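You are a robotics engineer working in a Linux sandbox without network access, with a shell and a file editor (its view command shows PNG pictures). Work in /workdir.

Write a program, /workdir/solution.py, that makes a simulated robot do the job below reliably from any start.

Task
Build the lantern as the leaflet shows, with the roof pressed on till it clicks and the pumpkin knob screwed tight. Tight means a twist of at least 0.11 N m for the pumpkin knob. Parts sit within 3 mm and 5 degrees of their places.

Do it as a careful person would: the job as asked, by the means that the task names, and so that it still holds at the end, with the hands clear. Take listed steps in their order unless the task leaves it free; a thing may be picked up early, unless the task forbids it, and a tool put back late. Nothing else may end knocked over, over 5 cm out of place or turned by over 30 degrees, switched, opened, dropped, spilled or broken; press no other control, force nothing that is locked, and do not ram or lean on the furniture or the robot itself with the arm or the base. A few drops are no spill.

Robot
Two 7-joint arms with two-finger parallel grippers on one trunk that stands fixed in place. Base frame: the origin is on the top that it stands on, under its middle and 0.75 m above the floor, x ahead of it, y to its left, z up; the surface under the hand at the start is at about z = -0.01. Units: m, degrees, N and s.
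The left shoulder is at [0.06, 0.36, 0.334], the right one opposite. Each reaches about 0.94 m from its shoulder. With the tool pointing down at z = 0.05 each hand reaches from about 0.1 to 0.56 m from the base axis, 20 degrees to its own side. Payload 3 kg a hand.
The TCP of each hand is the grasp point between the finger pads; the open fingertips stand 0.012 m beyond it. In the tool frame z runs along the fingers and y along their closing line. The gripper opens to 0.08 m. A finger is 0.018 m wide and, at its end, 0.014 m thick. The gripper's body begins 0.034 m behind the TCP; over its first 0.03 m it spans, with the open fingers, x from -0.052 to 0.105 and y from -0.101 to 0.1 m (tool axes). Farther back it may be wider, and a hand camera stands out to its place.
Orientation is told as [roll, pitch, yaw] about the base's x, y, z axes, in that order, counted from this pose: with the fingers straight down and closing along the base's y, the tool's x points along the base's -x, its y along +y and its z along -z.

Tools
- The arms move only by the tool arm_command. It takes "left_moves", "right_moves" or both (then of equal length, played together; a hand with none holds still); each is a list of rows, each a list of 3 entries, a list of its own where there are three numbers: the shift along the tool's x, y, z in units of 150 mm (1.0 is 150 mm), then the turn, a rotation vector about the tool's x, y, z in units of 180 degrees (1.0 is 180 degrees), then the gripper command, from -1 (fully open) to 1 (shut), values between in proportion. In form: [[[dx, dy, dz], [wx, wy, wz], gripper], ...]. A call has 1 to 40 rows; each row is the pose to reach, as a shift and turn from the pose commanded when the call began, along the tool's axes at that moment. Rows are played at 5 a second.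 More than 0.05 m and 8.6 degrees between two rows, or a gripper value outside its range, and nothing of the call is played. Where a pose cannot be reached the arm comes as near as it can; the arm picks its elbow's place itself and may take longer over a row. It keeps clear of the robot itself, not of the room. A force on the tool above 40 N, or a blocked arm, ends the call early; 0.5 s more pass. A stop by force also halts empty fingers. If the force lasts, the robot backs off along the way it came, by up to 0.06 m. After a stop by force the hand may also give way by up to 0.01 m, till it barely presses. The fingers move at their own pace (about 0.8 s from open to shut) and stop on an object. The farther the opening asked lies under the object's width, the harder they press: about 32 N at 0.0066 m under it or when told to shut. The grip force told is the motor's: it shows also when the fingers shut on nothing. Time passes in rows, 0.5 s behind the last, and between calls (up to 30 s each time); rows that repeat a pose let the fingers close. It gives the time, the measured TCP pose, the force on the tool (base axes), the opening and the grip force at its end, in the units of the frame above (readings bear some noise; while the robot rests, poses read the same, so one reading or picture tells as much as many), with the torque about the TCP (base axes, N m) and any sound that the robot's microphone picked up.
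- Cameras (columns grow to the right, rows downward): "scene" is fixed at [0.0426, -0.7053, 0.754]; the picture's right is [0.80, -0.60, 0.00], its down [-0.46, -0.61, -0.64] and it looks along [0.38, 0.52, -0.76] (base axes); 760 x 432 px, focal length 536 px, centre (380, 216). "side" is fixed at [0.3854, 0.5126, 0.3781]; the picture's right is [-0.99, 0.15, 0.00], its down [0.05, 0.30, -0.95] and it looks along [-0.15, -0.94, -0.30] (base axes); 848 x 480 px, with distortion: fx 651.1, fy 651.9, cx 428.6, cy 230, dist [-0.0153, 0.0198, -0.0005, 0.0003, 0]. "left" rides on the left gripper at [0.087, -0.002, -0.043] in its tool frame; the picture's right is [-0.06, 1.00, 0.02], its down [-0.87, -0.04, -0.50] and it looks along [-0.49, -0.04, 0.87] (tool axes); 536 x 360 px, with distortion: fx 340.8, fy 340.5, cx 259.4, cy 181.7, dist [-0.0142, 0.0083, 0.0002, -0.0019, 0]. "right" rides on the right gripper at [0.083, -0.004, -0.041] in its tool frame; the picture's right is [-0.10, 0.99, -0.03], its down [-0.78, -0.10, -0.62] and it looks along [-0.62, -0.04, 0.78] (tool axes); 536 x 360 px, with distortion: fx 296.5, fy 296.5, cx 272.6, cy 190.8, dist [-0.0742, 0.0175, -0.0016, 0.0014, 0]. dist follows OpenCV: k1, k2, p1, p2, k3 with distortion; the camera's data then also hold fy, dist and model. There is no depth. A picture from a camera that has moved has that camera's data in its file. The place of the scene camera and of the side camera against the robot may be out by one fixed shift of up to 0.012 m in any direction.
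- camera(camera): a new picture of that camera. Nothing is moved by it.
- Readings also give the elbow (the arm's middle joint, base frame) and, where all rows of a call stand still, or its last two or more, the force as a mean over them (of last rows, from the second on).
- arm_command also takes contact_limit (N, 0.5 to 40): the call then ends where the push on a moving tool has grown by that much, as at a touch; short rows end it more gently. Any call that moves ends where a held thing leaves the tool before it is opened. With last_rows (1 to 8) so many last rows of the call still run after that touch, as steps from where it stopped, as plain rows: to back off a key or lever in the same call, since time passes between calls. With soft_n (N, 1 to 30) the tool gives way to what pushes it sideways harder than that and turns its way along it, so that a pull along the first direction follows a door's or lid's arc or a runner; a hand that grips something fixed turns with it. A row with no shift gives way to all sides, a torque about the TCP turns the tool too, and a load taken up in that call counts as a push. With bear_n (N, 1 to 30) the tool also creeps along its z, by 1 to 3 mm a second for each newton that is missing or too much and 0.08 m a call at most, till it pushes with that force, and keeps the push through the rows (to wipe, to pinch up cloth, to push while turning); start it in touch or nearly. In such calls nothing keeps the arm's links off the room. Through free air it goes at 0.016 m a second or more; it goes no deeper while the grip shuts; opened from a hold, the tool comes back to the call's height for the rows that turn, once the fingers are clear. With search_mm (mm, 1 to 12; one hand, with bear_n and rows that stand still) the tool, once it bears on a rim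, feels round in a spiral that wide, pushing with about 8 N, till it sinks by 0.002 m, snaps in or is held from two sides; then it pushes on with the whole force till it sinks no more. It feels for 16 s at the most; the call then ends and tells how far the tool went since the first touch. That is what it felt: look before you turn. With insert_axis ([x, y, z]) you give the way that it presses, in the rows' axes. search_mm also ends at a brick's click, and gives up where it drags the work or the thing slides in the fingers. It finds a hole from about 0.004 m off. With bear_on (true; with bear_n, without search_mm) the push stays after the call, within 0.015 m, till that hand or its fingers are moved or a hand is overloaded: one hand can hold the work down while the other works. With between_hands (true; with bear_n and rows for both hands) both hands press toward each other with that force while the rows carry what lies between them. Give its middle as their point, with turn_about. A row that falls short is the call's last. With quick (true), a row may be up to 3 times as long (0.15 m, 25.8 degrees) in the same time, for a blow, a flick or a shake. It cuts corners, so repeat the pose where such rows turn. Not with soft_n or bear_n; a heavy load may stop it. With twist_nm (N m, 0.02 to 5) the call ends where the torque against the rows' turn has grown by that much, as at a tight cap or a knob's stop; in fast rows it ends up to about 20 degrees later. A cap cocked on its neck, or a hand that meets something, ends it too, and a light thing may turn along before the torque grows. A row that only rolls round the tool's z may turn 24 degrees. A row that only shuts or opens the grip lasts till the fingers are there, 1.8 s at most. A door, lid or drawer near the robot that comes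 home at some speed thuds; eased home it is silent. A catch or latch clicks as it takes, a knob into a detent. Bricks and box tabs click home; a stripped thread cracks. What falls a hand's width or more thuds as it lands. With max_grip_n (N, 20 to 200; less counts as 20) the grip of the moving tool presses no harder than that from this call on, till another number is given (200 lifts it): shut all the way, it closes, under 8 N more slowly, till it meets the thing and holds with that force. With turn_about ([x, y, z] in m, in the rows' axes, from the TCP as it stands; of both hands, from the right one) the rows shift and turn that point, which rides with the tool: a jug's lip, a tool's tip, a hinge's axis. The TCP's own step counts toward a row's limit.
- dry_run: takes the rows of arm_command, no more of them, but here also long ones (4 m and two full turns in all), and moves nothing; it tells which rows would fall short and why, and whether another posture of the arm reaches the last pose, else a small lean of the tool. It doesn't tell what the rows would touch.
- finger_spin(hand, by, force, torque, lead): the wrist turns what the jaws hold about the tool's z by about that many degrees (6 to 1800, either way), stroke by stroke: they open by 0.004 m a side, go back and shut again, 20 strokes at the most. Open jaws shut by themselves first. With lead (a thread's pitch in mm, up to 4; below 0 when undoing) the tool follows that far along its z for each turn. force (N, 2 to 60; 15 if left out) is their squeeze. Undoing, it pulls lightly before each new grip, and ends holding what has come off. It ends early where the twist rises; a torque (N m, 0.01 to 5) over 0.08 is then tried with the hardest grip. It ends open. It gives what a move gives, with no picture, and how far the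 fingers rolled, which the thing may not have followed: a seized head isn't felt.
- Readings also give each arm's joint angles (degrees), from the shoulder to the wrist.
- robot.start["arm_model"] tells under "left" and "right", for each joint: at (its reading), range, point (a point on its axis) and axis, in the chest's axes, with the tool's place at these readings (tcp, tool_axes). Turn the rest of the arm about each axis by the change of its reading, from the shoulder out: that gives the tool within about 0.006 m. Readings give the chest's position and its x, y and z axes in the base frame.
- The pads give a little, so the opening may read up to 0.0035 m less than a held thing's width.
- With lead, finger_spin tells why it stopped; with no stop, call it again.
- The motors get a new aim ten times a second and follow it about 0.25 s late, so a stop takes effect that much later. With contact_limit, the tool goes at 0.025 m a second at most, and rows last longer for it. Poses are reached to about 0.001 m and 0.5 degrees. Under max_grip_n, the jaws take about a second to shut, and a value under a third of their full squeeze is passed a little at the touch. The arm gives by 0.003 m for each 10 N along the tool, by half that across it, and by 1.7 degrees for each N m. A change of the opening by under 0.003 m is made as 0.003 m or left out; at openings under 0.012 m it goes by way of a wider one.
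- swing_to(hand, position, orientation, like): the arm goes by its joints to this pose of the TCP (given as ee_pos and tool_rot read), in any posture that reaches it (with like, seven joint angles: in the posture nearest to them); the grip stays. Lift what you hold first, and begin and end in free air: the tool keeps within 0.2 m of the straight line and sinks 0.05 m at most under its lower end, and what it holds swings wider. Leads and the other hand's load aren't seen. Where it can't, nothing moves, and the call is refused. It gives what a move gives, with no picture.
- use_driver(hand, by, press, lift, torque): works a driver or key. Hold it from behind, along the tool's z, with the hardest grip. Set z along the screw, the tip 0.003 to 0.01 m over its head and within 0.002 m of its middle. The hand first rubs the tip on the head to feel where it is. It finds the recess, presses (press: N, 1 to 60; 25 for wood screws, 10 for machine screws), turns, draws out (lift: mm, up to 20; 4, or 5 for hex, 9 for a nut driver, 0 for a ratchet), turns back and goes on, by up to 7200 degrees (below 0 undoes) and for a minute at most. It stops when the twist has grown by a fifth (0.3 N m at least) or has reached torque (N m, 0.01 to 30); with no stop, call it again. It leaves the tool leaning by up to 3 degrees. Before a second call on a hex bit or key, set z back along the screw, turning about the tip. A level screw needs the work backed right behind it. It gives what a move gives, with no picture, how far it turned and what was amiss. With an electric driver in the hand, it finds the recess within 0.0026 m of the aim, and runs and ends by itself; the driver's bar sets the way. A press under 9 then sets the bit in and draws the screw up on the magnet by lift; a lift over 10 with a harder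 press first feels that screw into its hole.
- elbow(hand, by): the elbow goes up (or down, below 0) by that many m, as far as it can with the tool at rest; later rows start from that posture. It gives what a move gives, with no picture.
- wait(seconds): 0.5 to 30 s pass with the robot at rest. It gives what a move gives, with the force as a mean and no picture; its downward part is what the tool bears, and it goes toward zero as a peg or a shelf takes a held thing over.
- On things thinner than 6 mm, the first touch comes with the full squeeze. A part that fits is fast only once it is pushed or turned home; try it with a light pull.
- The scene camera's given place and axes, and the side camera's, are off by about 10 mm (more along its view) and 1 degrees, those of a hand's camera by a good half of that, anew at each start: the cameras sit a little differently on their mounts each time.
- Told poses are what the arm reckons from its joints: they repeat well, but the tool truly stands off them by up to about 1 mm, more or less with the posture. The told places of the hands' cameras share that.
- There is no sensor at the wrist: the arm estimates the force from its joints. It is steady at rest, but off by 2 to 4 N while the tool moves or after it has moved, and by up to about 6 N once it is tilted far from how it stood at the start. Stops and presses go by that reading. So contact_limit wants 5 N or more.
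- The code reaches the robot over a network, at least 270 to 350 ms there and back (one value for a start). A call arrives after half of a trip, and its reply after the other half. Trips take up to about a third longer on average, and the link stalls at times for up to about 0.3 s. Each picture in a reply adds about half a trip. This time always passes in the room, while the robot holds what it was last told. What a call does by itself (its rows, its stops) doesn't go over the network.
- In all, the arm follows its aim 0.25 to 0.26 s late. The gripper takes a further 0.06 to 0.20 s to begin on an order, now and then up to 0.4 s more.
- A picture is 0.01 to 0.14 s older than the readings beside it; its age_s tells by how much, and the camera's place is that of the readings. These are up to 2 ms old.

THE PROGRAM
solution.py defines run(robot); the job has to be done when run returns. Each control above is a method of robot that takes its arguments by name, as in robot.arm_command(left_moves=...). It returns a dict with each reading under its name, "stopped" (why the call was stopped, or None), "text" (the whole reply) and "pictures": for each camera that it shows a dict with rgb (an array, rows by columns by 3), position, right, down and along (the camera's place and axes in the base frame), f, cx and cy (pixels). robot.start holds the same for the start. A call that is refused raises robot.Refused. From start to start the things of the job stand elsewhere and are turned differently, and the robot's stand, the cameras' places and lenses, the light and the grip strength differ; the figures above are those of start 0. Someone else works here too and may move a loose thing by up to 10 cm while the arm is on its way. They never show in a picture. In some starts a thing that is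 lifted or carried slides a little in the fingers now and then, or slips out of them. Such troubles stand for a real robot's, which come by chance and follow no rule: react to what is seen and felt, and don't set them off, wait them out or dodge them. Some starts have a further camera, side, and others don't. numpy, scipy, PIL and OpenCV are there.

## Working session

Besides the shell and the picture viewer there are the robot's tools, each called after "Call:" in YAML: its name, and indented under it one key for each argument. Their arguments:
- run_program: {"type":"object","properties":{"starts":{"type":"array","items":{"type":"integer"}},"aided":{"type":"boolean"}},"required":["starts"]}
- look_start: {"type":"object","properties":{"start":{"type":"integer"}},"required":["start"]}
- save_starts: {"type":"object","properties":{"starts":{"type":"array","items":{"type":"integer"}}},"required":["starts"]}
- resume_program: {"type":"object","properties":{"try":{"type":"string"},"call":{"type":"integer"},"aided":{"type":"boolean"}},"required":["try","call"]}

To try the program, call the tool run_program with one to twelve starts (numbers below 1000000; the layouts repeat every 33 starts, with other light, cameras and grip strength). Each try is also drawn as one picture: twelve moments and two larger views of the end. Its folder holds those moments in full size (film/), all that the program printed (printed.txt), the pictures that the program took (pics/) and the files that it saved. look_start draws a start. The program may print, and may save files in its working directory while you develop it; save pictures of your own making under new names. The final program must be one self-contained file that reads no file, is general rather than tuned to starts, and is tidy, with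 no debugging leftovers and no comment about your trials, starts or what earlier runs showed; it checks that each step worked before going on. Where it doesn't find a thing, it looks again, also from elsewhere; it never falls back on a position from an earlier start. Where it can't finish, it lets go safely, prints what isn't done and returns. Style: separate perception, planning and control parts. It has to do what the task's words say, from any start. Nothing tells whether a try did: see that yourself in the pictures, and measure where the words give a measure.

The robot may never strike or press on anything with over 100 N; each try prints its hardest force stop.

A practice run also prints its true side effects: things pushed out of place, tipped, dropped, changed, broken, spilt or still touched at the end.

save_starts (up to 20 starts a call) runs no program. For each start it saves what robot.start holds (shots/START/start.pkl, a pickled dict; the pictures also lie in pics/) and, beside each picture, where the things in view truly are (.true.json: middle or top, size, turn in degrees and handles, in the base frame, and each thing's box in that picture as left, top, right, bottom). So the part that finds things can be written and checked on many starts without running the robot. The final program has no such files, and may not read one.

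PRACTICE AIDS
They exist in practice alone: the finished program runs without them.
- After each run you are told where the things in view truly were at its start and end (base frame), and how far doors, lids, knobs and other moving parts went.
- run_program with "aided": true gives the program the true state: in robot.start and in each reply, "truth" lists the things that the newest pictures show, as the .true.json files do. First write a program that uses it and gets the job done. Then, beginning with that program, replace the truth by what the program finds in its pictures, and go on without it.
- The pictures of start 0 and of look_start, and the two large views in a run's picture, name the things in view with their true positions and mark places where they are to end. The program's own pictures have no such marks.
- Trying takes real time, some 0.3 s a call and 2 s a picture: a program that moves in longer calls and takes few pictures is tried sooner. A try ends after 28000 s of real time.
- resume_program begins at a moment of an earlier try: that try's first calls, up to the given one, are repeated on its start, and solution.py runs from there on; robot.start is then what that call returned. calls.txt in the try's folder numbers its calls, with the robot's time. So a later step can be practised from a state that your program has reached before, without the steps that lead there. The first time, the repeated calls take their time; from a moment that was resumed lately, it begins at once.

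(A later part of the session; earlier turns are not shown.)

```bash
cd /workdir && wc -l src/*.py && cat mk && cat exp/dev.py && cat ed.py
```

```text
   119 src/00_head.py
   114 src/10_shapes.py
    51 src/12_parts.py
    98 src/14_kinematics.py
   107 src/15_robot.py
   114 src/20_view.py
   135 src/22_belief.py
   130 src/24_search.py
   106 src/25_fallen.py
    84 src/26_relief.py
   165 src/28_scene.py
   158 src/30_space.py
    98 src/31_grasps.py
   304 src/32_planner.py
   103 src/40_rig.py
   156 src/42_mover.py
   436 src/44_builder.py
  2478 total
#!/bin/bash
# mk [extra files]: builds solution.py from src plus extras
cd /workdir; cat src/*.py "$@" > solution.py; python3 -m py_compile solution.py


import pickle, time, traceback
np.set_printoptions(suppress=True,linewidth=220,precision=4)
class Spy:
    def __init__(s,r):
        s.r=r; s.start=r.start; s.Refused=r.Refused; s.log=[('start',{},r.start)]; s.fits=[]; s.states=[]; s.t0=time.process_time(); s.truth=r.start.get('truth')
    def __getattr__(s,n):
        def f(**k):
            try: r=getattr(s.r,n)(**k)
            except s.r.Refused as e:
                s.log.append((n,k,str(e))); print('  #',n,'REFUSED',str(e)[:300]); raise
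            s.log.append((n,k,r)); h=k.get('hand') or k.get('camera') or ('left' if 'left_moves' in k else 'right' if 'right_moves' in k else None)
            if r.get('truth'): s.truth=r['truth']
            extra={a:b for a,b in r.items() if not a.startswith(('left_','right_','chest','left joints','right joints')) and a not in('text','pictures','truth','time','stops so far') and b}
            if n=='camera': print('  #%d'%(len(s.log)-1),n,h,'cpu %.0f'%(time.process_time()-s.t0))
            elif n=='dry_run': print('  #%d'%(len(s.log)-1),n,h,extra)
            elif h: print('  #%d'%(len(s.log)-1),n,h,r['time'],r[h+'_ee_pos'],r[h+'_tool_rot'],'q',np.round(r[h+'_joint angles']).astype(int),('dq %.0f'%abs(np.subtract(k['like'],r[h+'_joint angles'])).max() if 'like' in k else ''),'F',r[h+'_contact_force'],r[h+'_torque'][2],'g',r[h+'_gripper_width'],r[h+'_gripper_force'],extra or '')
            elif extra: print('  #%d'%(len(s.log)-1),n,extra)
            return r
        return f
def DEBUG(kind,*a):
    n=len(SPY.log)-1
    if kind=='update':
        views,b,tally,names=a
        print('  update',' '.join('%s%s=%s'%('*'*(p in names),p.split()[0],'+'.join('%d/%d~%d'%tuple(c) for c in (t if len(t)<3 else [t.sum(0)]))) for p,t in tally.items() if t[:,1].sum()>10 or p in names))
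        SPY.fits.append((n,dict(b.poses),dict(b.parents),[(v.hand,v.stance) for v in views]))
    elif kind=='find': print('  find',a[0],np.sort(a[1])[::-1][:4].round(2))
    elif kind=='plan': print('  PLAN',a[0],[m and (m.hand,m.name.split()[0],round(float(m.cost),1),round(m.width/MM),(m.grasp[:3,3]/MM).round().tolist(),m.grasp[:3,2].round(1).tolist(),(m.postures[-1]/DEG).round().astype(int).tolist()) for m in a[1:]])
    elif kind=='slip':
        sc=a[1].scene; SPY.wait(seconds=1.5); r=SPY.camera(camera='scene')
        T=[t for t in (r.get('truth') or []) if t['name'].endswith({'knob':'pumpkin knob'}.get(a[0],a[0]))]
        print('SLIP',a[0],(sc.belief.place(a[0])[:3,3]/MM).round()); print('  truth',T[:1])
    elif kind=='step':
        print('STEP',a[0],'at',n,'cpu %.0f'%(time.process_time()-SPY.t0)); s=a[1].scene
        SPY.states.append((n,a[0],dict(poses=dict(s.belief.poses),parents=dict(s.belief.parents),cov=s.belief.cov.copy(),stances=dict(s.stances),clutter=s.clutter,homes=dict(s.homes),done=list(a[1].done),missing=list(s.missing),fallen=set(s.fallen),held_width=s.held_width,fast=set(a[1].fast))))
    else: print('  '+kind,*[(x/MM).round(2).tolist() if isinstance(x,np.ndarray) else x for x in a])
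_run=run
def run(robot):
    global SPY
    SPY=Spy(robot)
    try: _run(SPY)
    except Exception: print('CRASH',traceback.format_exc())
    finally:
        for n,k,r in SPY.log:
            if isinstance(r,dict):
                for p in (r.get('pictures') or {}).values():
                    if p['rgb'].ndim==3: p['rgb']=cv2.imencode('.jpg',p['rgb'],[cv2.IMWRITE_JPEG_QUALITY,95,cv2.IMWRITE_JPEG_SAMPLING_FACTOR,cv2.IMWRITE_JPEG_SAMPLING_FACTOR_444])[1].ravel()
        pickle.dump(SPY.log,open('log.pkl','wb')); pickle.dump((SPY.fits,SPY.states),open('fits.pkl','wb')); print(' '*4000)
import glob
def _find(a):
    hits=[f for f in glob.glob('/workdir/src/*.py')+['/workdir/exp/dev.py'] for _ in range(open(f).read().count(a))]
    if len(hits)!=1: print('EDIT FAILED',len(hits),repr(a[:90])); return None,None
    return hits[0],open(hits[0]).read()
def sub(a,b):
    f,s=_find(a)
    if f: open(f,'w').write(s.replace(a,b))
def span(a,z,b):
    f,s=_find(a)
    if f:
        i=s.index(a); j=s.find(z,i+1) if z else len(s)
        if j<0: print('EDIT FAILED end',repr(z)); open('/tmp/lost.txt','w').write(b); return
        open(f,'w').write(s[:i]+b+s[j:])
    else: open('/tmp/lost.txt','w').write(b)
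```

```bash
cd /workdir && cat src/25_fallen.py && cat t24.py
```

```text
def unexplained_colour(belief, view, name):
    """Two maps at half size: how much a pixel speaks for or against the part, and the depth of the other parts."""
    camera, pixels = belief.camera(view), view.grid(2)
    rgb, ends = view.colours(pixels), camera[:3, 3] + unit(view.rays(camera, pixels)).reshape(-1, 3)
    depths, colours = np.stack([SHAPES[part].first_hit(apply(inverse(place), camera[:3, 3]), apply(inverse(place), ends))
                                for part, place in belief.places().items() if part != name], 1)
    explained = np.isfinite(depths.min(0)) * likenesses(np.choose(depths.argmin(0), colours), rgb.reshape(-1, 3))
    like = likeness(SHAPES[name].solids[0].colour, rgb)
    like = np.maximum(like, ndimage.binary_fill_holes(like > 0.4)) * (1 - 0.6 * explained.reshape(like.shape))
    return (like - 0.4).astype(np.float32), depths.min(0).reshape(like.shape).astype(np.float32)


def best_cover(belief, maps, solid, spot, rng, count=400):
    """The pose near the spot, in any attitude, in which the solid covers its colour best in the maps of the views."""
    points, normals = solid.patches(160, rng)
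    middles, rots = np.tile(spot + 0.02 * UP, (count, 1)), rot_exp(rng.normal(0, 3, (count, 3)))
    for scatter in np.geomspace(1, 0.04, 16):
        fresh = scatter * rng.random((count, 1))
        middles, rots = middles + rng.normal(0, 0.03, (count, 3)) * fresh, rot_exp(rng.normal(0, 0.7, (count, 3)) * fresh) @ rots
        middles[:, 2] = np.maximum(middles[:, 2], spot[2] - ((solid.corners - solid.middle) @ rots[:, 2].T).min(0))
        surface, scores = middles[:, None] + (points - solid.middle) @ np.swapaxes(rots, 1, 2), np.zeros(count)
        for view, (gain, depth) in maps.items():
            camera = belief.camera(view)
            (pixels, shown), sight = view.project(camera, surface), camera[:3, 3] - surface
            shown &= sample(depth, pixels / 2, cv2.INTER_NEAREST) > np.linalg.norm(sight, axis=-1)
            scores += (sample(gain, pixels / 2) * shown * (unit(sight) @ rots * normals).sum(-1).clip(0)).sum(1)
        fittest = np.argsort(-scores)[np.arange(count) // 6]
        middles, rots = middles[fittest], rots[fittest]
    return pose(middles[0], rots[0]) @ pose(-solid.middle)


def turned_over(name, place, axis, angle):
    middle = SHAPES[name].solids[0].middle
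    return place @ pose(middle, turn(axis, angle)) @ pose(-middle)


def laid_flat(name, place, level):
    """The nearest pose in which the part lies on the table with one of its axes upright."""
    axes, middle = np.vstack([place[:3, :3].T, -place[:3, :3].T]), SHAPES[name].solids[0].middle
    top = axes[axes[:, 2].argmax()]
    rot = rot_exp(unit(np.cross(top, UP)) * np.arccos(min(top[2], 1))) @ place[:3, :3]
    flat = pose(apply(place, middle), rot) @ pose(-middle)
    return shifted(flat, (level - apply(flat, SHAPES[name].skin)[:, 2].min()) * UP)


def stem_direction(belief, views, middle):
    """Where the knob's stem points: to where green shows, else away from all of the cameras."""
    ways = unit(np.random.default_rng(0).normal(size=(2000, 3)))
    scores = np.zeros(len(ways))
    for view in views:
        camera = belief.camera(view)
        (pixels, shown), sight = view.project(camera, middle + 0.014 * ways), camera[:3, 3] - middle
        exposed = ramp(ways @ unit(sight), -0.3, 0.1) + 0.1 * (1 + ways @ unit(sight))
        scores += shown * exposed * (likeness(OLIVE, view.colours(pixels)) - 0.1) / (sight @ sight)
    return unit(ways[np.argsort(-scores)[:10]].mean(0))


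def sorted_out(belief, views, name, place):
    """Of the poses with this outline, the one that the part's markings speak for. A round part gets its y level."""
    if name == "knob":
        middle = SHAPES[name].solids[0].middle
        there = apply(place, middle)
        place = looking(there, there + stem_direction(belief, views, there), place[:3, 1]) @ pose(-middle)
    if SYMMETRY[name] == 24:
        return place @ pose(rot=turn(2, np.arctan2(place[2, 1], place[2, 0])))
    if name not in PANES:
        return place
    spots = np.array([(side * MOTIFS[name][0], 0, MOTIFS[name][1]) for side in (-1, 1)])

    def brightness(guess):
        seen = [view.project(belief.camera(view), apply(guess, spots)) for view in views]
        return np.mean([view.colours(pixels).max(-1) * shown + 0.5 * ~shown for view, (pixels, shown) in zip(views, seen)])

    return min((place, turned_over(name, place, 1, np.pi)), key=lambda guess: brightness(guess) - 0.15 * guess[2, 2] ** 3)


def fallen_trials(prior, views, name):
    """Tests where a fallen part may be: in its seat, back in the holder, lying flat, or propped up anyhow."""
    rng, level = np.random.default_rng(len(views)), prior.place("table")[2, 3]
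    others = [prior.poses[pane] for pane in prior.children("holder") if pane != name]
    slots = [slot for slot in HOLDER_SLOTS if name in PANES and all(gap(slot, there)[0] > 0.02 for there in others)]
    niches = [(parent, prior.place(parent) @ local) for parent, local in [SEATS[name]] + [("holder", s) for s in slots]]

    def in_niches(guess):
        for parent, niche in niches:
            if gap(guess, niche)[0] < 0.012 and lean_of(guess) < 15 * DEG:
                share, belief = put_to_test(prior, views, name, parent, guess)
                yield 1.2 * share * (gap(belief.place(name), niche)[0] < 0.012), belief

    for _, niche in niches:
        yield from in_niches(niche)
    maps = {view: unexplained_colour(prior, view, name) for view in views}
    for spot in likely_spots(prior, views, name, 5):
        near = nearest_views(prior, views, spot, 4)
        cover = best_cover(prior, {view: maps[view] for view in near}, SHAPES[name].solids[0], spot, rng)
        for angle in (0, np.pi / 2 if name in PANES else np.pi):
            share, belief = put_to_test(prior, near, name, "table", turned_over(name, cover, 1, angle))
            on_leaflet = name == "knob" and apply(belief.place(name), SHAPES[name].middle)[2] > level + 0.04
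            if share > STILL_THERE and not on_leaflet:
                place = sorted_out(belief, near, name, belief.place(name))
                share, belief = put_to_test(prior, near, name, "table", place)
                yield 0.9 * share, belief
                yield put_to_test(prior, near, name, "table", laid_flat(name, place, level))
                yield from in_niches(place)


"""t24.py RUN:NAME:calls : fallen search on given views"""
from t5lib import *
a=sys.argv[1].split(':'); d=rundir(a[0]); L=load(d); F,S=pickle.load(open(d+'/fits.pkl','rb')); name=a[1]+' pane'*(a[1]+' pane' in PANES)
lo,hi=map(int,a[2].split('-')); cams=[k for k,(n,kw,r) in enumerate(L) if n=='camera' and kw['camera']!='scene' and lo<=k<=hi]
sc=Scene(); restore(sc,[s for s in S if s[0]<cams[0]][-1][2]); rig=Rig(Fake(L[0][2])); sc.lose(name); V=[]
for k in cams:
    rig.reading=[r for c,_,r in L[:k] if isinstance(r,dict) and 'left_ee_pos' in r][-1]; h=L[k][1]['camera']; p=L[k][2]['pictures'][h]; B=rig.arms[h].bracket
    V.append(View(p,h,sc.stand(h,rig.joints(h),camera_pose(p)@inverse(B)),B,rig.balls(),sc.belief.places()))
print(a[0],name,cams,[(t['centre'],t['tilt']) for k in cams for t in L[k][2]['truth'] if t['name']==TN[name]][:1])
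res=list(fallen_trials(sc.belief,V,name))
for s,b in sorted(res,key=lambda e:-e[0])[:int(os.environ.get('K',3))]:
    P=b.place(name); print('  %.2f'%s,b.parents[name],(apply(P,SHAPES[name].middle)/MM).round(1),'lean %.0f'%(lean_of(P)/DEG),'z',P[:3,2].round(2))
b=max(res,key=lambda e:e[0])[1]; mont([draw(b,v,[name]) for v in V],'v/a.png',2,700)
```

```bash
cd /workdir && cat src/00_head.py src/10_shapes.py src/12_parts.py src/20_view.py
```

```text
"""Builds the toy lantern: candle, four panes, roof and pumpkin knob.

The file has four parts: geometry, perception, planning and control.
Lengths are in metres and angles in radians, except where the robot is spoken to.
"""
import itertools
from collections import namedtuple
from contextlib import suppress

import cv2
import numpy as np
from scipy import ndimage
from scipy.optimize import linear_sum_assignment
from scipy.spatial import ConvexHull, cKDTree
from scipy.spatial.transform import Rotation

# ======================================================================================
# GEOMETRY
# ======================================================================================

MM = 0.001
DEG = np.pi / 180
HANDS = ("left", "right")
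UP = np.array([0.0, 0.0, 1.0])
TOOL_DOWN = np.diag([-1.0, 1.0, -1.0])
TABLE = np.array([(-0.1, -1.0), (0.7, 0.5)])  # the corners of the area that is searched
FENCE = np.array([(-0.4, -1.0), (0.62, 0.9)])  # the arms stay in here, clear of the walls
TALLEST = 0.28  # no thing on the table is higher


def other(hand):
    return HANDS[1 - HANDS.index(hand)]


def wrap(angle, period=2 * np.pi):
    return (angle + period / 2) % period - period / 2


def unit(v):
    return v / np.maximum(np.linalg.norm(v, axis=-1, keepdims=True), 1e-12)


def ramp(x, zero, one):
    return np.clip((x - zero) / (one - zero), 0, 1)


def turn(axis, angle):
    """Rotation matrices about coordinate axis 0, 1 or 2; the angle may be an array."""
    c, s = np.cos(angle), np.sin(angle)
    i, j = (axis + 1) % 3, (axis + 2) % 3
    rot = np.zeros(np.shape(angle) + (3, 3))
    rot[..., axis, axis] = 1
    rot[..., i, i], rot[..., j, j], rot[..., i, j], rot[..., j, i] = c, c, -s, s
    return rot


def rot_exp(vector):
    return Rotation.from_rotvec(vector).as_matrix()


def rot_log(rot):
    return Rotation.from_matrix(rot).as_rotvec()


def pose(position=(0, 0, 0), rot=np.eye(3)):
    """4 x 4 poses from positions and rotations."""
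    position, rot = np.asarray(position, float), np.asarray(rot, float)
    out = np.zeros(np.broadcast_shapes(position.shape[:-1], rot.shape[:-2]) + (4, 4))
    out[..., :3, :3], out[..., :3, 3], out[..., 3, 3] = rot, position, 1
    return out


def inverse(p):
    rot = np.swapaxes(p[..., :3, :3], -1, -2)
    return pose(-(rot @ p[..., :3, 3:])[..., 0], rot)


def apply(p, points):
    return np.asarray(points) @ p[:3, :3].T + p[:3, 3]


def shifted(p, shift):
    """The pose moved along the base's axes."""
    return pose(p[..., :3, 3] + shift, p[..., :3, :3])


def nudge(step):
    """The pose for a step of three shifts and a rotation vector."""
    return pose(step[:3], rot_exp(step[3:]))


def blend(a, b, share):
    """The pose that share of the way from a to b."""
    step = inverse(a) @ b
    return a @ nudge(share * np.append(step[:3, 3], rot_log(step[:3, :3])))


def upright(x, y, z, yaw=0.0):
    return pose((x, y, z), turn(2, yaw))


def yaw_of(p):
    return np.arctan2(p[1, 0], p[0, 0])


def lean_of(p):
    return np.arccos(np.clip(p[2, 2], -1, 1))


def gap(a, b):
    """Distance and angle between two poses."""
    return (np.linalg.norm(a[:3, 3] - b[:3, 3]),
            np.linalg.norm(rot_log(a[:3, :3].T @ b[:3, :3])))


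def thinned(points, cell):
    return points[np.unique(np.round(points[:, :3] / cell), axis=0, return_index=True)[1]]


class Solid:
    """A convex piece of a part. Its faces across y lose their colour when seen flatter than the gloss angle."""

    def __init__(self, colour, corners, gloss=0.0):
        self.colour, self.corners, self.gloss = colour, np.asarray(corners, float), gloss
        self.breadth = np.median(np.ptp(self.corners, axis=0))
        hull = ConvexHull(self.corners)
        self.planes = np.unique(hull.equations.round(7), axis=0)
        self.facets, self.normals = self.corners[hull.simplices], hull.equations[:, :3]
        self.middle = (self.corners.min(0) + self.corners.max(0)) / 2
        face, k = np.nonzero(hull.neighbors > np.arange(len(hull.simplices))[:, None])
        sides = np.stack([hull.equations[face], hull.equations[hull.neighbors[face, k]]], 1)
        ends = np.stack([hull.simplices[face, (k + 1) % 3], hull.simplices[face, (k + 2) % 3]], 1)
        bent = (sides[:, 0, :3] * sides[:, 1, :3]).sum(1) < 1 - 1e-7
        self.sides, self.edges = sides[bent], self.corners[ends[bent]]

    def outline(self, eye, spacing):
        """Points of the outline as seen from the eye, and the outward direction at each."""
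        facing = self.sides @ np.append(eye, 1) / np.linalg.norm(self.edges.mean(1) - eye, axis=1)[:, None]
        shown = facing > np.sin(self.gloss) * abs(self.sides[..., 1])
        rim = shown.sum(1) == 1
        start, along = self.edges[rim, 0], self.edges[rim, 1] - self.edges[rim, 0]
        normal = np.cross(along, unit(start - eye))
        length = np.linalg.norm(normal, axis=1)
        normal = unit(normal) * np.sign((normal * self.sides[rim][~shown[rim], :3]).sum(1))[:, None]
        marks = np.arange(spacing / 2, length.sum(), spacing)
        edge = np.searchsorted(np.cumsum(length), marks).clip(0, len(length) - 1)
        share = 1 - (np.cumsum(length)[edge] - marks) / length[edge]
        return start[edge] + share[:, None] * along[edge], normal[edge]

    def skin(self, spacing=0.004):
        """Points all over the surface."""
        axes = [np.linspace(low, high, int((high - low) / spacing) + 2)
                for low, high in zip(self.corners.min(0), self.corners.max(0))]
        points = np.stack(np.meshgrid(*axes), -1).reshape(-1, 3)
        height = (points @ self.planes[:, :3].T + self.planes[:, 3]).max(1)
        return np.vstack([self.corners, points[(height < 0.2 * spacing) & (height > -0.8 * spacing)]])

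    def patches(self, count, rng):
        """Random points that stand for equal shares of the surface, and their normals."""
        areas = np.linalg.norm(np.cross(*np.swapaxes(np.diff(self.facets, axis=1), 0, 1)), axis=1)
        chosen = np.searchsorted(np.cumsum(areas), (np.arange(count) + 0.5) * areas.sum() / count)
        return (rng.dirichlet((1, 1, 1), (count, 1)) @ self.facets[chosen])[:, 0], self.normals[chosen]

    def entry(self, eye, points):
        """Where the rays to the points enter the solid, as a share of the way (inf: nowhere)."""
        height = self.planes @ np.append(eye, 1)
        rate = (points - eye) @ self.planes[:, :3].T + 1e-15
        share = -height / rate
        first = np.where(rate < 0, share, 0).max(1)
        last = np.where(rate > 0, share, np.inf).min(1)
        return np.where(first < last, first, np.inf)


class Shape:
    """A part as a set of solids. Its origin is the middle of its foot, with z up."""

    def __init__(self, *solids):
        self.solids = solids
        corners = np.vstack([s.corners for s in solids])
        self.low, self.high = corners.min(0), corners.max(0)
        self.middle = (self.low + self.high) / 2
        self.skin = np.vstack([s.skin() for s in solids])
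        self.balls = np.insert(thinned(self.skin, 0.012), 3, 0.01, axis=1)
        self.radius = np.linalg.norm(corners - self.middle, axis=1).max()

    def first_hit(self, eye, points):
        """For each ray: the share of the way at which it meets the shape (inf: nowhere), and the colour there."""
        shares = np.full((len(self.solids), len(points)), np.inf)
        near = np.linalg.norm(np.cross(unit(points - eye), self.middle - eye), axis=1) < self.radius
        if near.any():
            shares[:, near] = [s.entry(eye, points[near]) for s in self.solids]
        return shares.min(0), np.array([s.colour for s in self.solids])[shares.argmin(0)]

    def hides(self, eye, points):
        return self.first_hit(eye, points)[0] < 1

    def outline(self, eye, spacing, rim, others=()):
        """The visible colour borders: points, outward directions and the colours inside.

        Each of the other shapes around comes with this shape's pose in its frame.
        """
        solids = [s for s in self.solids if s is self.solids[0] or s.breadth > 3.5 * rim]
        pieces = [s.outline(eye, spacing) for s in solids]
        points, outward = (np.vstack(x) for x in zip(*pieces))
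        colours = np.concatenate([np.full(len(p[0]), s.colour) for p, s in zip(pieces, solids)])
        shown, shapes = np.ones(len(points), bool), [(self, pose())] * (len(self.solids) > 1) + list(others)
        for shape, relative in others:
            inside = (points - 0.3 * rim * outward)[shown]
            shown[shown] = ~shape.hides(apply(relative, eye), apply(relative, inside))
        for distance in (0.05 * rim, rim) * bool(shapes):
            beside = (points + distance * outward)[shown]
            shares, behind = np.stack([shape.first_hit(apply(relative, eye), apply(relative, beside))
                                       for shape, relative in shapes], 1)
            share, behind = shares.min(0), np.choose(shares.argmin(0), behind)
            shown[shown] = np.isinf(share) | ((share > 0.98) & (behind != colours[shown]))
        return points[shown], outward[shown], colours[shown]


def block(colour, xs, ys, zs, yaw=0.0, gloss=0.0):
    return Solid(colour, np.array(list(itertools.product(xs, ys, zs))) @ turn(2, yaw).T, gloss)


def turned(colour, profile, sides=32):
    """A solid of revolution from (radius, height) pairs."""
    angles = np.arange(sides) * 2 * np.pi / sides
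    return Solid(colour, [(r * np.cos(a), r * np.sin(a), z) for r, z in profile for a in angles])


def squared(colour, profile):
    """A solid with a square section from (half width, height) pairs."""
    return Solid(colour, [(x * w, y * w, z) for w, z in profile for x in (-1, 1) for y in (-1, 1)])


BLACK, GLOSSY, STEEL, ORANGE, YELLOW, GREEN, OLIVE, PURPLE, CREAM, GOLD, WOOD, VIVID = range(12)
FLOOR, RING_TOP, POST_TOP, SLOT, ROOF_SEAT = 0.014, 0.0205, 0.092, 0.048, 0.085
BOSS_TOP, STUD_TOP = 0.0534, 0.062
PANE_HALF, PANE_TOP = 0.0445, 0.077
HOLDER_SLOTS = [pose((0, y, 0.007)) for y in (-0.069, -0.023, 0.023, 0.069)]

# In the leaflet's order, which also runs clockwise round the frame as seen from above.
PANES = {"yellow pane": YELLOW, "purple pane": PURPLE, "green pane": GREEN, "orange pane": ORANGE}

WIDTHS = {"candle": 0.038, "roof": 0.035, "knob": 0.03, **dict.fromkeys(PANES, 0.003)}  # where the fingers go

# A dark spot of each pane's picture, as (x, z), where a pane that is upside down would be clear.
# The cobweb looks the same both ways up.
MOTIFS = {"yellow pane": (0.02, 0.021), "purple pane": (0.019, 0.047),
          "green pane": (0, PANE_TOP / 2), "orange pane": (0.004, 0.019)}

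# Where each part belongs, in the order of the work: (the part that takes it, its pose there).
SEATS = {"candle": ("frame", pose(FLOOR * UP)),
         **{name: ("frame", pose(rot=turn(2, -k * np.pi / 2)) @ pose((0, SLOT, FLOOR))) for k, name in enumerate(PANES)},
         "roof": ("frame", pose(ROOF_SEAT * UP)), "knob": ("roof", pose(BOSS_TOP * UP))}


def frame_shape():
    solids = [squared(BLACK, [(0.058, 0), (0.058, FLOOR - MM), (0.057, FLOOR)]),
              turned(GOLD, [(0.0235, RING_TOP - 0.3 * MM), (0.0235, RING_TOP)], 48),
              turned(BLACK, [(0.0195, RING_TOP), (0.0195, RING_TOP + 0.01 * MM)], 48)]
    post, inner, rib, wall = (0.045, 0.055), (0.0415, 0.046), (0.0415, 0.051), (0.05, 0.055)
    solids += [block(BLACK, xs, ys, (FLOOR, POST_TOP - 0.3 * MM), yaw) for yaw in np.arange(4) * np.pi / 2
               for xs, ys in ((post, post), (inner, inner), (rib, wall), (wall, rib))]
    return Shape(*solids)


SHAPES = {
    "frame": frame_shape(),
    "holder": Shape(block(WOOD, (-0.04, 0.04), (-0.088, 0.088), (0, 0.018))),
    "roof": Shape(squared(GLOSSY, [(0.061, 0), (0.061, 0.0095), (0.02, 0.033)]),
                  turned(GLOSSY, [(0.0178, 0.033), (0.0178, BOSS_TOP - 0.002), (0.0162, BOSS_TOP)]),
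                  turned(STEEL, [(0.0025, BOSS_TOP), (0.0025, STUD_TOP)], 16)),
    "candle": Shape(turned(CREAM, [(0.019, 0), (0.019, 0.055)], 48),
                    turned(GOLD, [(0.002, 0.053), (0.0045, 0.06), (0.0007, 0.071)], 12)),
    "knob": Shape(turned(ORANGE, [(0.0157 * np.cos(a), 0.013 + 0.012 * np.sin(a))
                                  for a in np.linspace(-1.2, 1.2, 9)], 24),
                  turned(ORANGE, [(0.0098, 0), (0.0098, 0.006)], 24),
                  turned(GREEN, [(0.0026, 0.022), (0.0021, 0.029)], 12)),
    **{name: Shape(block(colour, (-PANE_HALF, PANE_HALF), (-0.0015, 0.0015), (0, PANE_TOP), gloss=16 * DEG))
       for name, colour in PANES.items()},
}
FULL_HOLDER = Shape(Solid(VIVID, SHAPES["holder"].solids[0].corners),
                    *(Solid(VIVID, apply(slot, SHAPES["green pane"].solids[0].corners)) for slot in HOLDER_SLOTS))


# ======================================================================================
# PERCEPTION
# ======================================================================================

# colour: (hue, hue tolerance, least saturation, most saturation)
HUES = {ORANGE: (19, 13, 0.62, 2), YELLOW: (47, 13, 0.45, 2), GREEN: (100, 32, 0.38, 2),
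        PURPLE: (275, 32, 0.33, 2), CREAM: (50, 30, 0.095, 0.33), GOLD: (42, 22, 0.45, 2),
        OLIVE: (90, 48, 0.35, 2), WOOD: (27, 15, 0.33, 0.85), VIVID: (0, 360, 0.33, 2)}
GAMMA = 2.2


def likeness(colour, rgb):
    """How much each value, balanced on the table top, looks like the colour: from 0 to 1."""
    hsv = cv2.cvtColor(np.asarray(rgb, np.float32).reshape(1, -1, 3), cv2.COLOR_RGB2HSV)
    hue, saturation, value = np.moveaxis(hsv.reshape(rgb.shape), -1, 0)
    if colour in (BLACK, GLOSSY):
        return ramp(value, 0.9, 0.45) * ramp(saturation * value, 0.2, 0.1)
    if colour == STEEL:
        return ramp(value, 0.35, 0.9) * ramp(saturation, 0.35, 0.2)
    middle, tolerance, least, most = HUES[colour]
    return (ramp(abs(wrap(hue - middle, 360)), 1.25 * tolerance, 0.75 * tolerance)
            * ramp(saturation, 0.7 * least, 1.2 * least)
            * ramp(saturation, 1.15 * most, 0.9 * most) * ramp(value, 0.1, 0.22))


def likenesses(colours, rgb):
    """The same with one colour for each row."""
    like = np.zeros(rgb.shape[:-1])
    for colour in np.unique(colours):
        like[colours == colour] = likeness(colour, rgb[colours == colour])
    return like


def sample(image, pixels, how=cv2.INTER_LINEAR):
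    """The image's values at an array of (column, row) pairs."""
    flat = np.asarray(pixels, np.float32).reshape(-1, 2)
    grid = np.pad(flat, ((0, -len(flat) % 256 or 256), (0, 0))).reshape(-1, 256, 2)
    values = cv2.remap(image, grid, None, how, borderMode=cv2.BORDER_REPLICATE)
    return values.reshape((-1,) + image.shape[2:])[:len(flat)].reshape(pixels.shape[:-1] + image.shape[2:])


class View:
    """A picture of a hand's camera, undistorted and balanced so that the table top is (1, 1, 1)."""

    COARSE = 4

    def __init__(self, picture, hand, stance, bracket, robot_balls, places):
        told = camera_pose(picture)
        self.hand, self.stance, self.bracket = hand, stance, bracket
        self.lens = np.array([[picture["f"], 0, picture["cx"] - 0.5],
                              [0, picture.get("fy", picture["f"]), picture["cy"] - 0.5], [0, 0, 1]])
        self.height, self.width = picture["rgb"].shape[:2]
        maps = cv2.initUndistortRectifyMap(self.lens, np.asarray(picture.get("dist", np.zeros(5)), float),
                                           None, self.lens, (self.width, self.height), cv2.CV_32FC1)
        raw = cv2.remap(np.asarray(picture["rgb"], np.uint8), *maps, cv2.INTER_CUBIC,
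                        borderMode=cv2.BORDER_REPLICATE)
        pixels = self.grid(self.COARSE)
        self.robot_depth = ball_depth(robot_balls, told[:3, 3], unit(self.rays(told, pixels))).astype(np.float32)
        spots, bare = self.on_level(told, pixels, 0.0), np.isinf(self.robot_depth)
        for name, place in places.items():
            bare[bare] = ~SHAPES[name].hides(apply(inverse(place), told[:3, 3]), apply(inverse(place), spots[bare]))
        white = self._table_colour(sample(cv2.blur(raw, (3, 3)), pixels).astype(np.float32), spots, bare)
        self.light = cv2.GaussianBlur((raw / white) ** GAMMA, (0, 0), 0.6)

    @staticmethod
    def _table_colour(colours, spots, bare):
        top = colours.max(-1)
        grey = bare & (np.ptp(colours, axis=-1) < 0.3 * top) & (top > 0.55 * np.percentile(top, 80))
        table = grey & (abs(spots[..., 0] - 0.22) < 0.2) & (abs(spots[..., 1]) < 0.9)
        chosen = next(m for m in (table, grey, top >= 0) if m.sum() > 150)
        return np.median(colours[chosen], axis=0).clip(10)

    def grid(self, step):
        return np.stack(np.meshgrid(np.arange(0, self.width, step), np.arange(0, self.height, step)), -1)

    def colours(self, pixels):
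        return sample(self.light, pixels) ** (1 / GAMMA)

    def project(self, camera, points):
        """Pixels of the points, and whether they lie in the picture with no robot in the way."""
        local = (points - camera[:3, 3]) @ camera[:3, :3]
        pixels = local[..., :2] / np.maximum(local[..., 2:], 0.01) * np.diag(self.lens)[:2] + self.lens[:2, 2]
        free = sample(self.robot_depth, pixels / self.COARSE, cv2.INTER_NEAREST) > np.linalg.norm(local, axis=-1)
        return pixels, (free & (local[..., 2] > 0.02) & (pixels > 3).all(-1)
                        & (pixels < (self.width - 4, self.height - 4)).all(-1))

    def rays(self, camera, pixels):
        plane = (pixels - self.lens[:2, 2]) / np.diag(self.lens)[:2]
        return plane @ camera[:3, :2].T + camera[:3, 2]

    def on_level(self, camera, pixels, z):
        rays = self.rays(camera, pixels)
        return camera[:3, 3] + rays * (z - camera[2, 3]) / np.minimum(rays[..., 2:], -0.01)

    def borders(self, pixels, normals, colours, reach):
        """Looks along each normal for the border of a colour: (offset, confidence, whether the colour is inside)."""
        steps = np.arange(-reach - 3, reach + 3.1, 0.5)
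        line = pixels[:, None] + steps[:, None] * normals[:, None]
        across = (normals[:, ::-1] * (1.2, -1.2))[:, None]
        profile = sample(self.light, np.stack([line - across, line, line + across])).mean(0)
        like = likenesses(colours, profile ** (1 / GAMMA))
        profile[colours == ORANGE] *= (0.3, 1, 1.5)  # on orange, red changes as much with the shading
        slope = np.linalg.norm(profile[:, 6:-4] - profile[:, 4:-6], axis=2)
        before, here, after = slope[:, :-2], slope[:, 1:-1], slope[:, 2:]
        faint = 0.01 + 0.1 * np.linalg.norm(profile[:, 6:-6], axis=2)
        contrast = np.maximum(like[:, 1:-11], like[:, 3:-9]) - np.minimum(like[:, 9:-3], like[:, 11:-1])
        contrast = np.maximum(contrast, 0.3 * ramp(here / faint, 1, 2.5) * (colours == GLOSSY)[:, None])
        strength = ramp(contrast, 0.05, 0.5) * here / (here + faint) * ((here >= before) & (here > after))
        best = (strength * np.exp(-0.7 * (steps[6:-6] / reach) ** 2)).argmax(1)
        before, here, after, strength = (x[np.arange(len(best)), best] for x in (before, here, after, strength))
        fine = 0.25 * (after - before) / np.maximum(2 * here - before - after, 1e-6)
        return steps[6:-6][best] + fine.clip(-0.5, 0.5), strength, like[:, 2 * reach] > 0.5
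```

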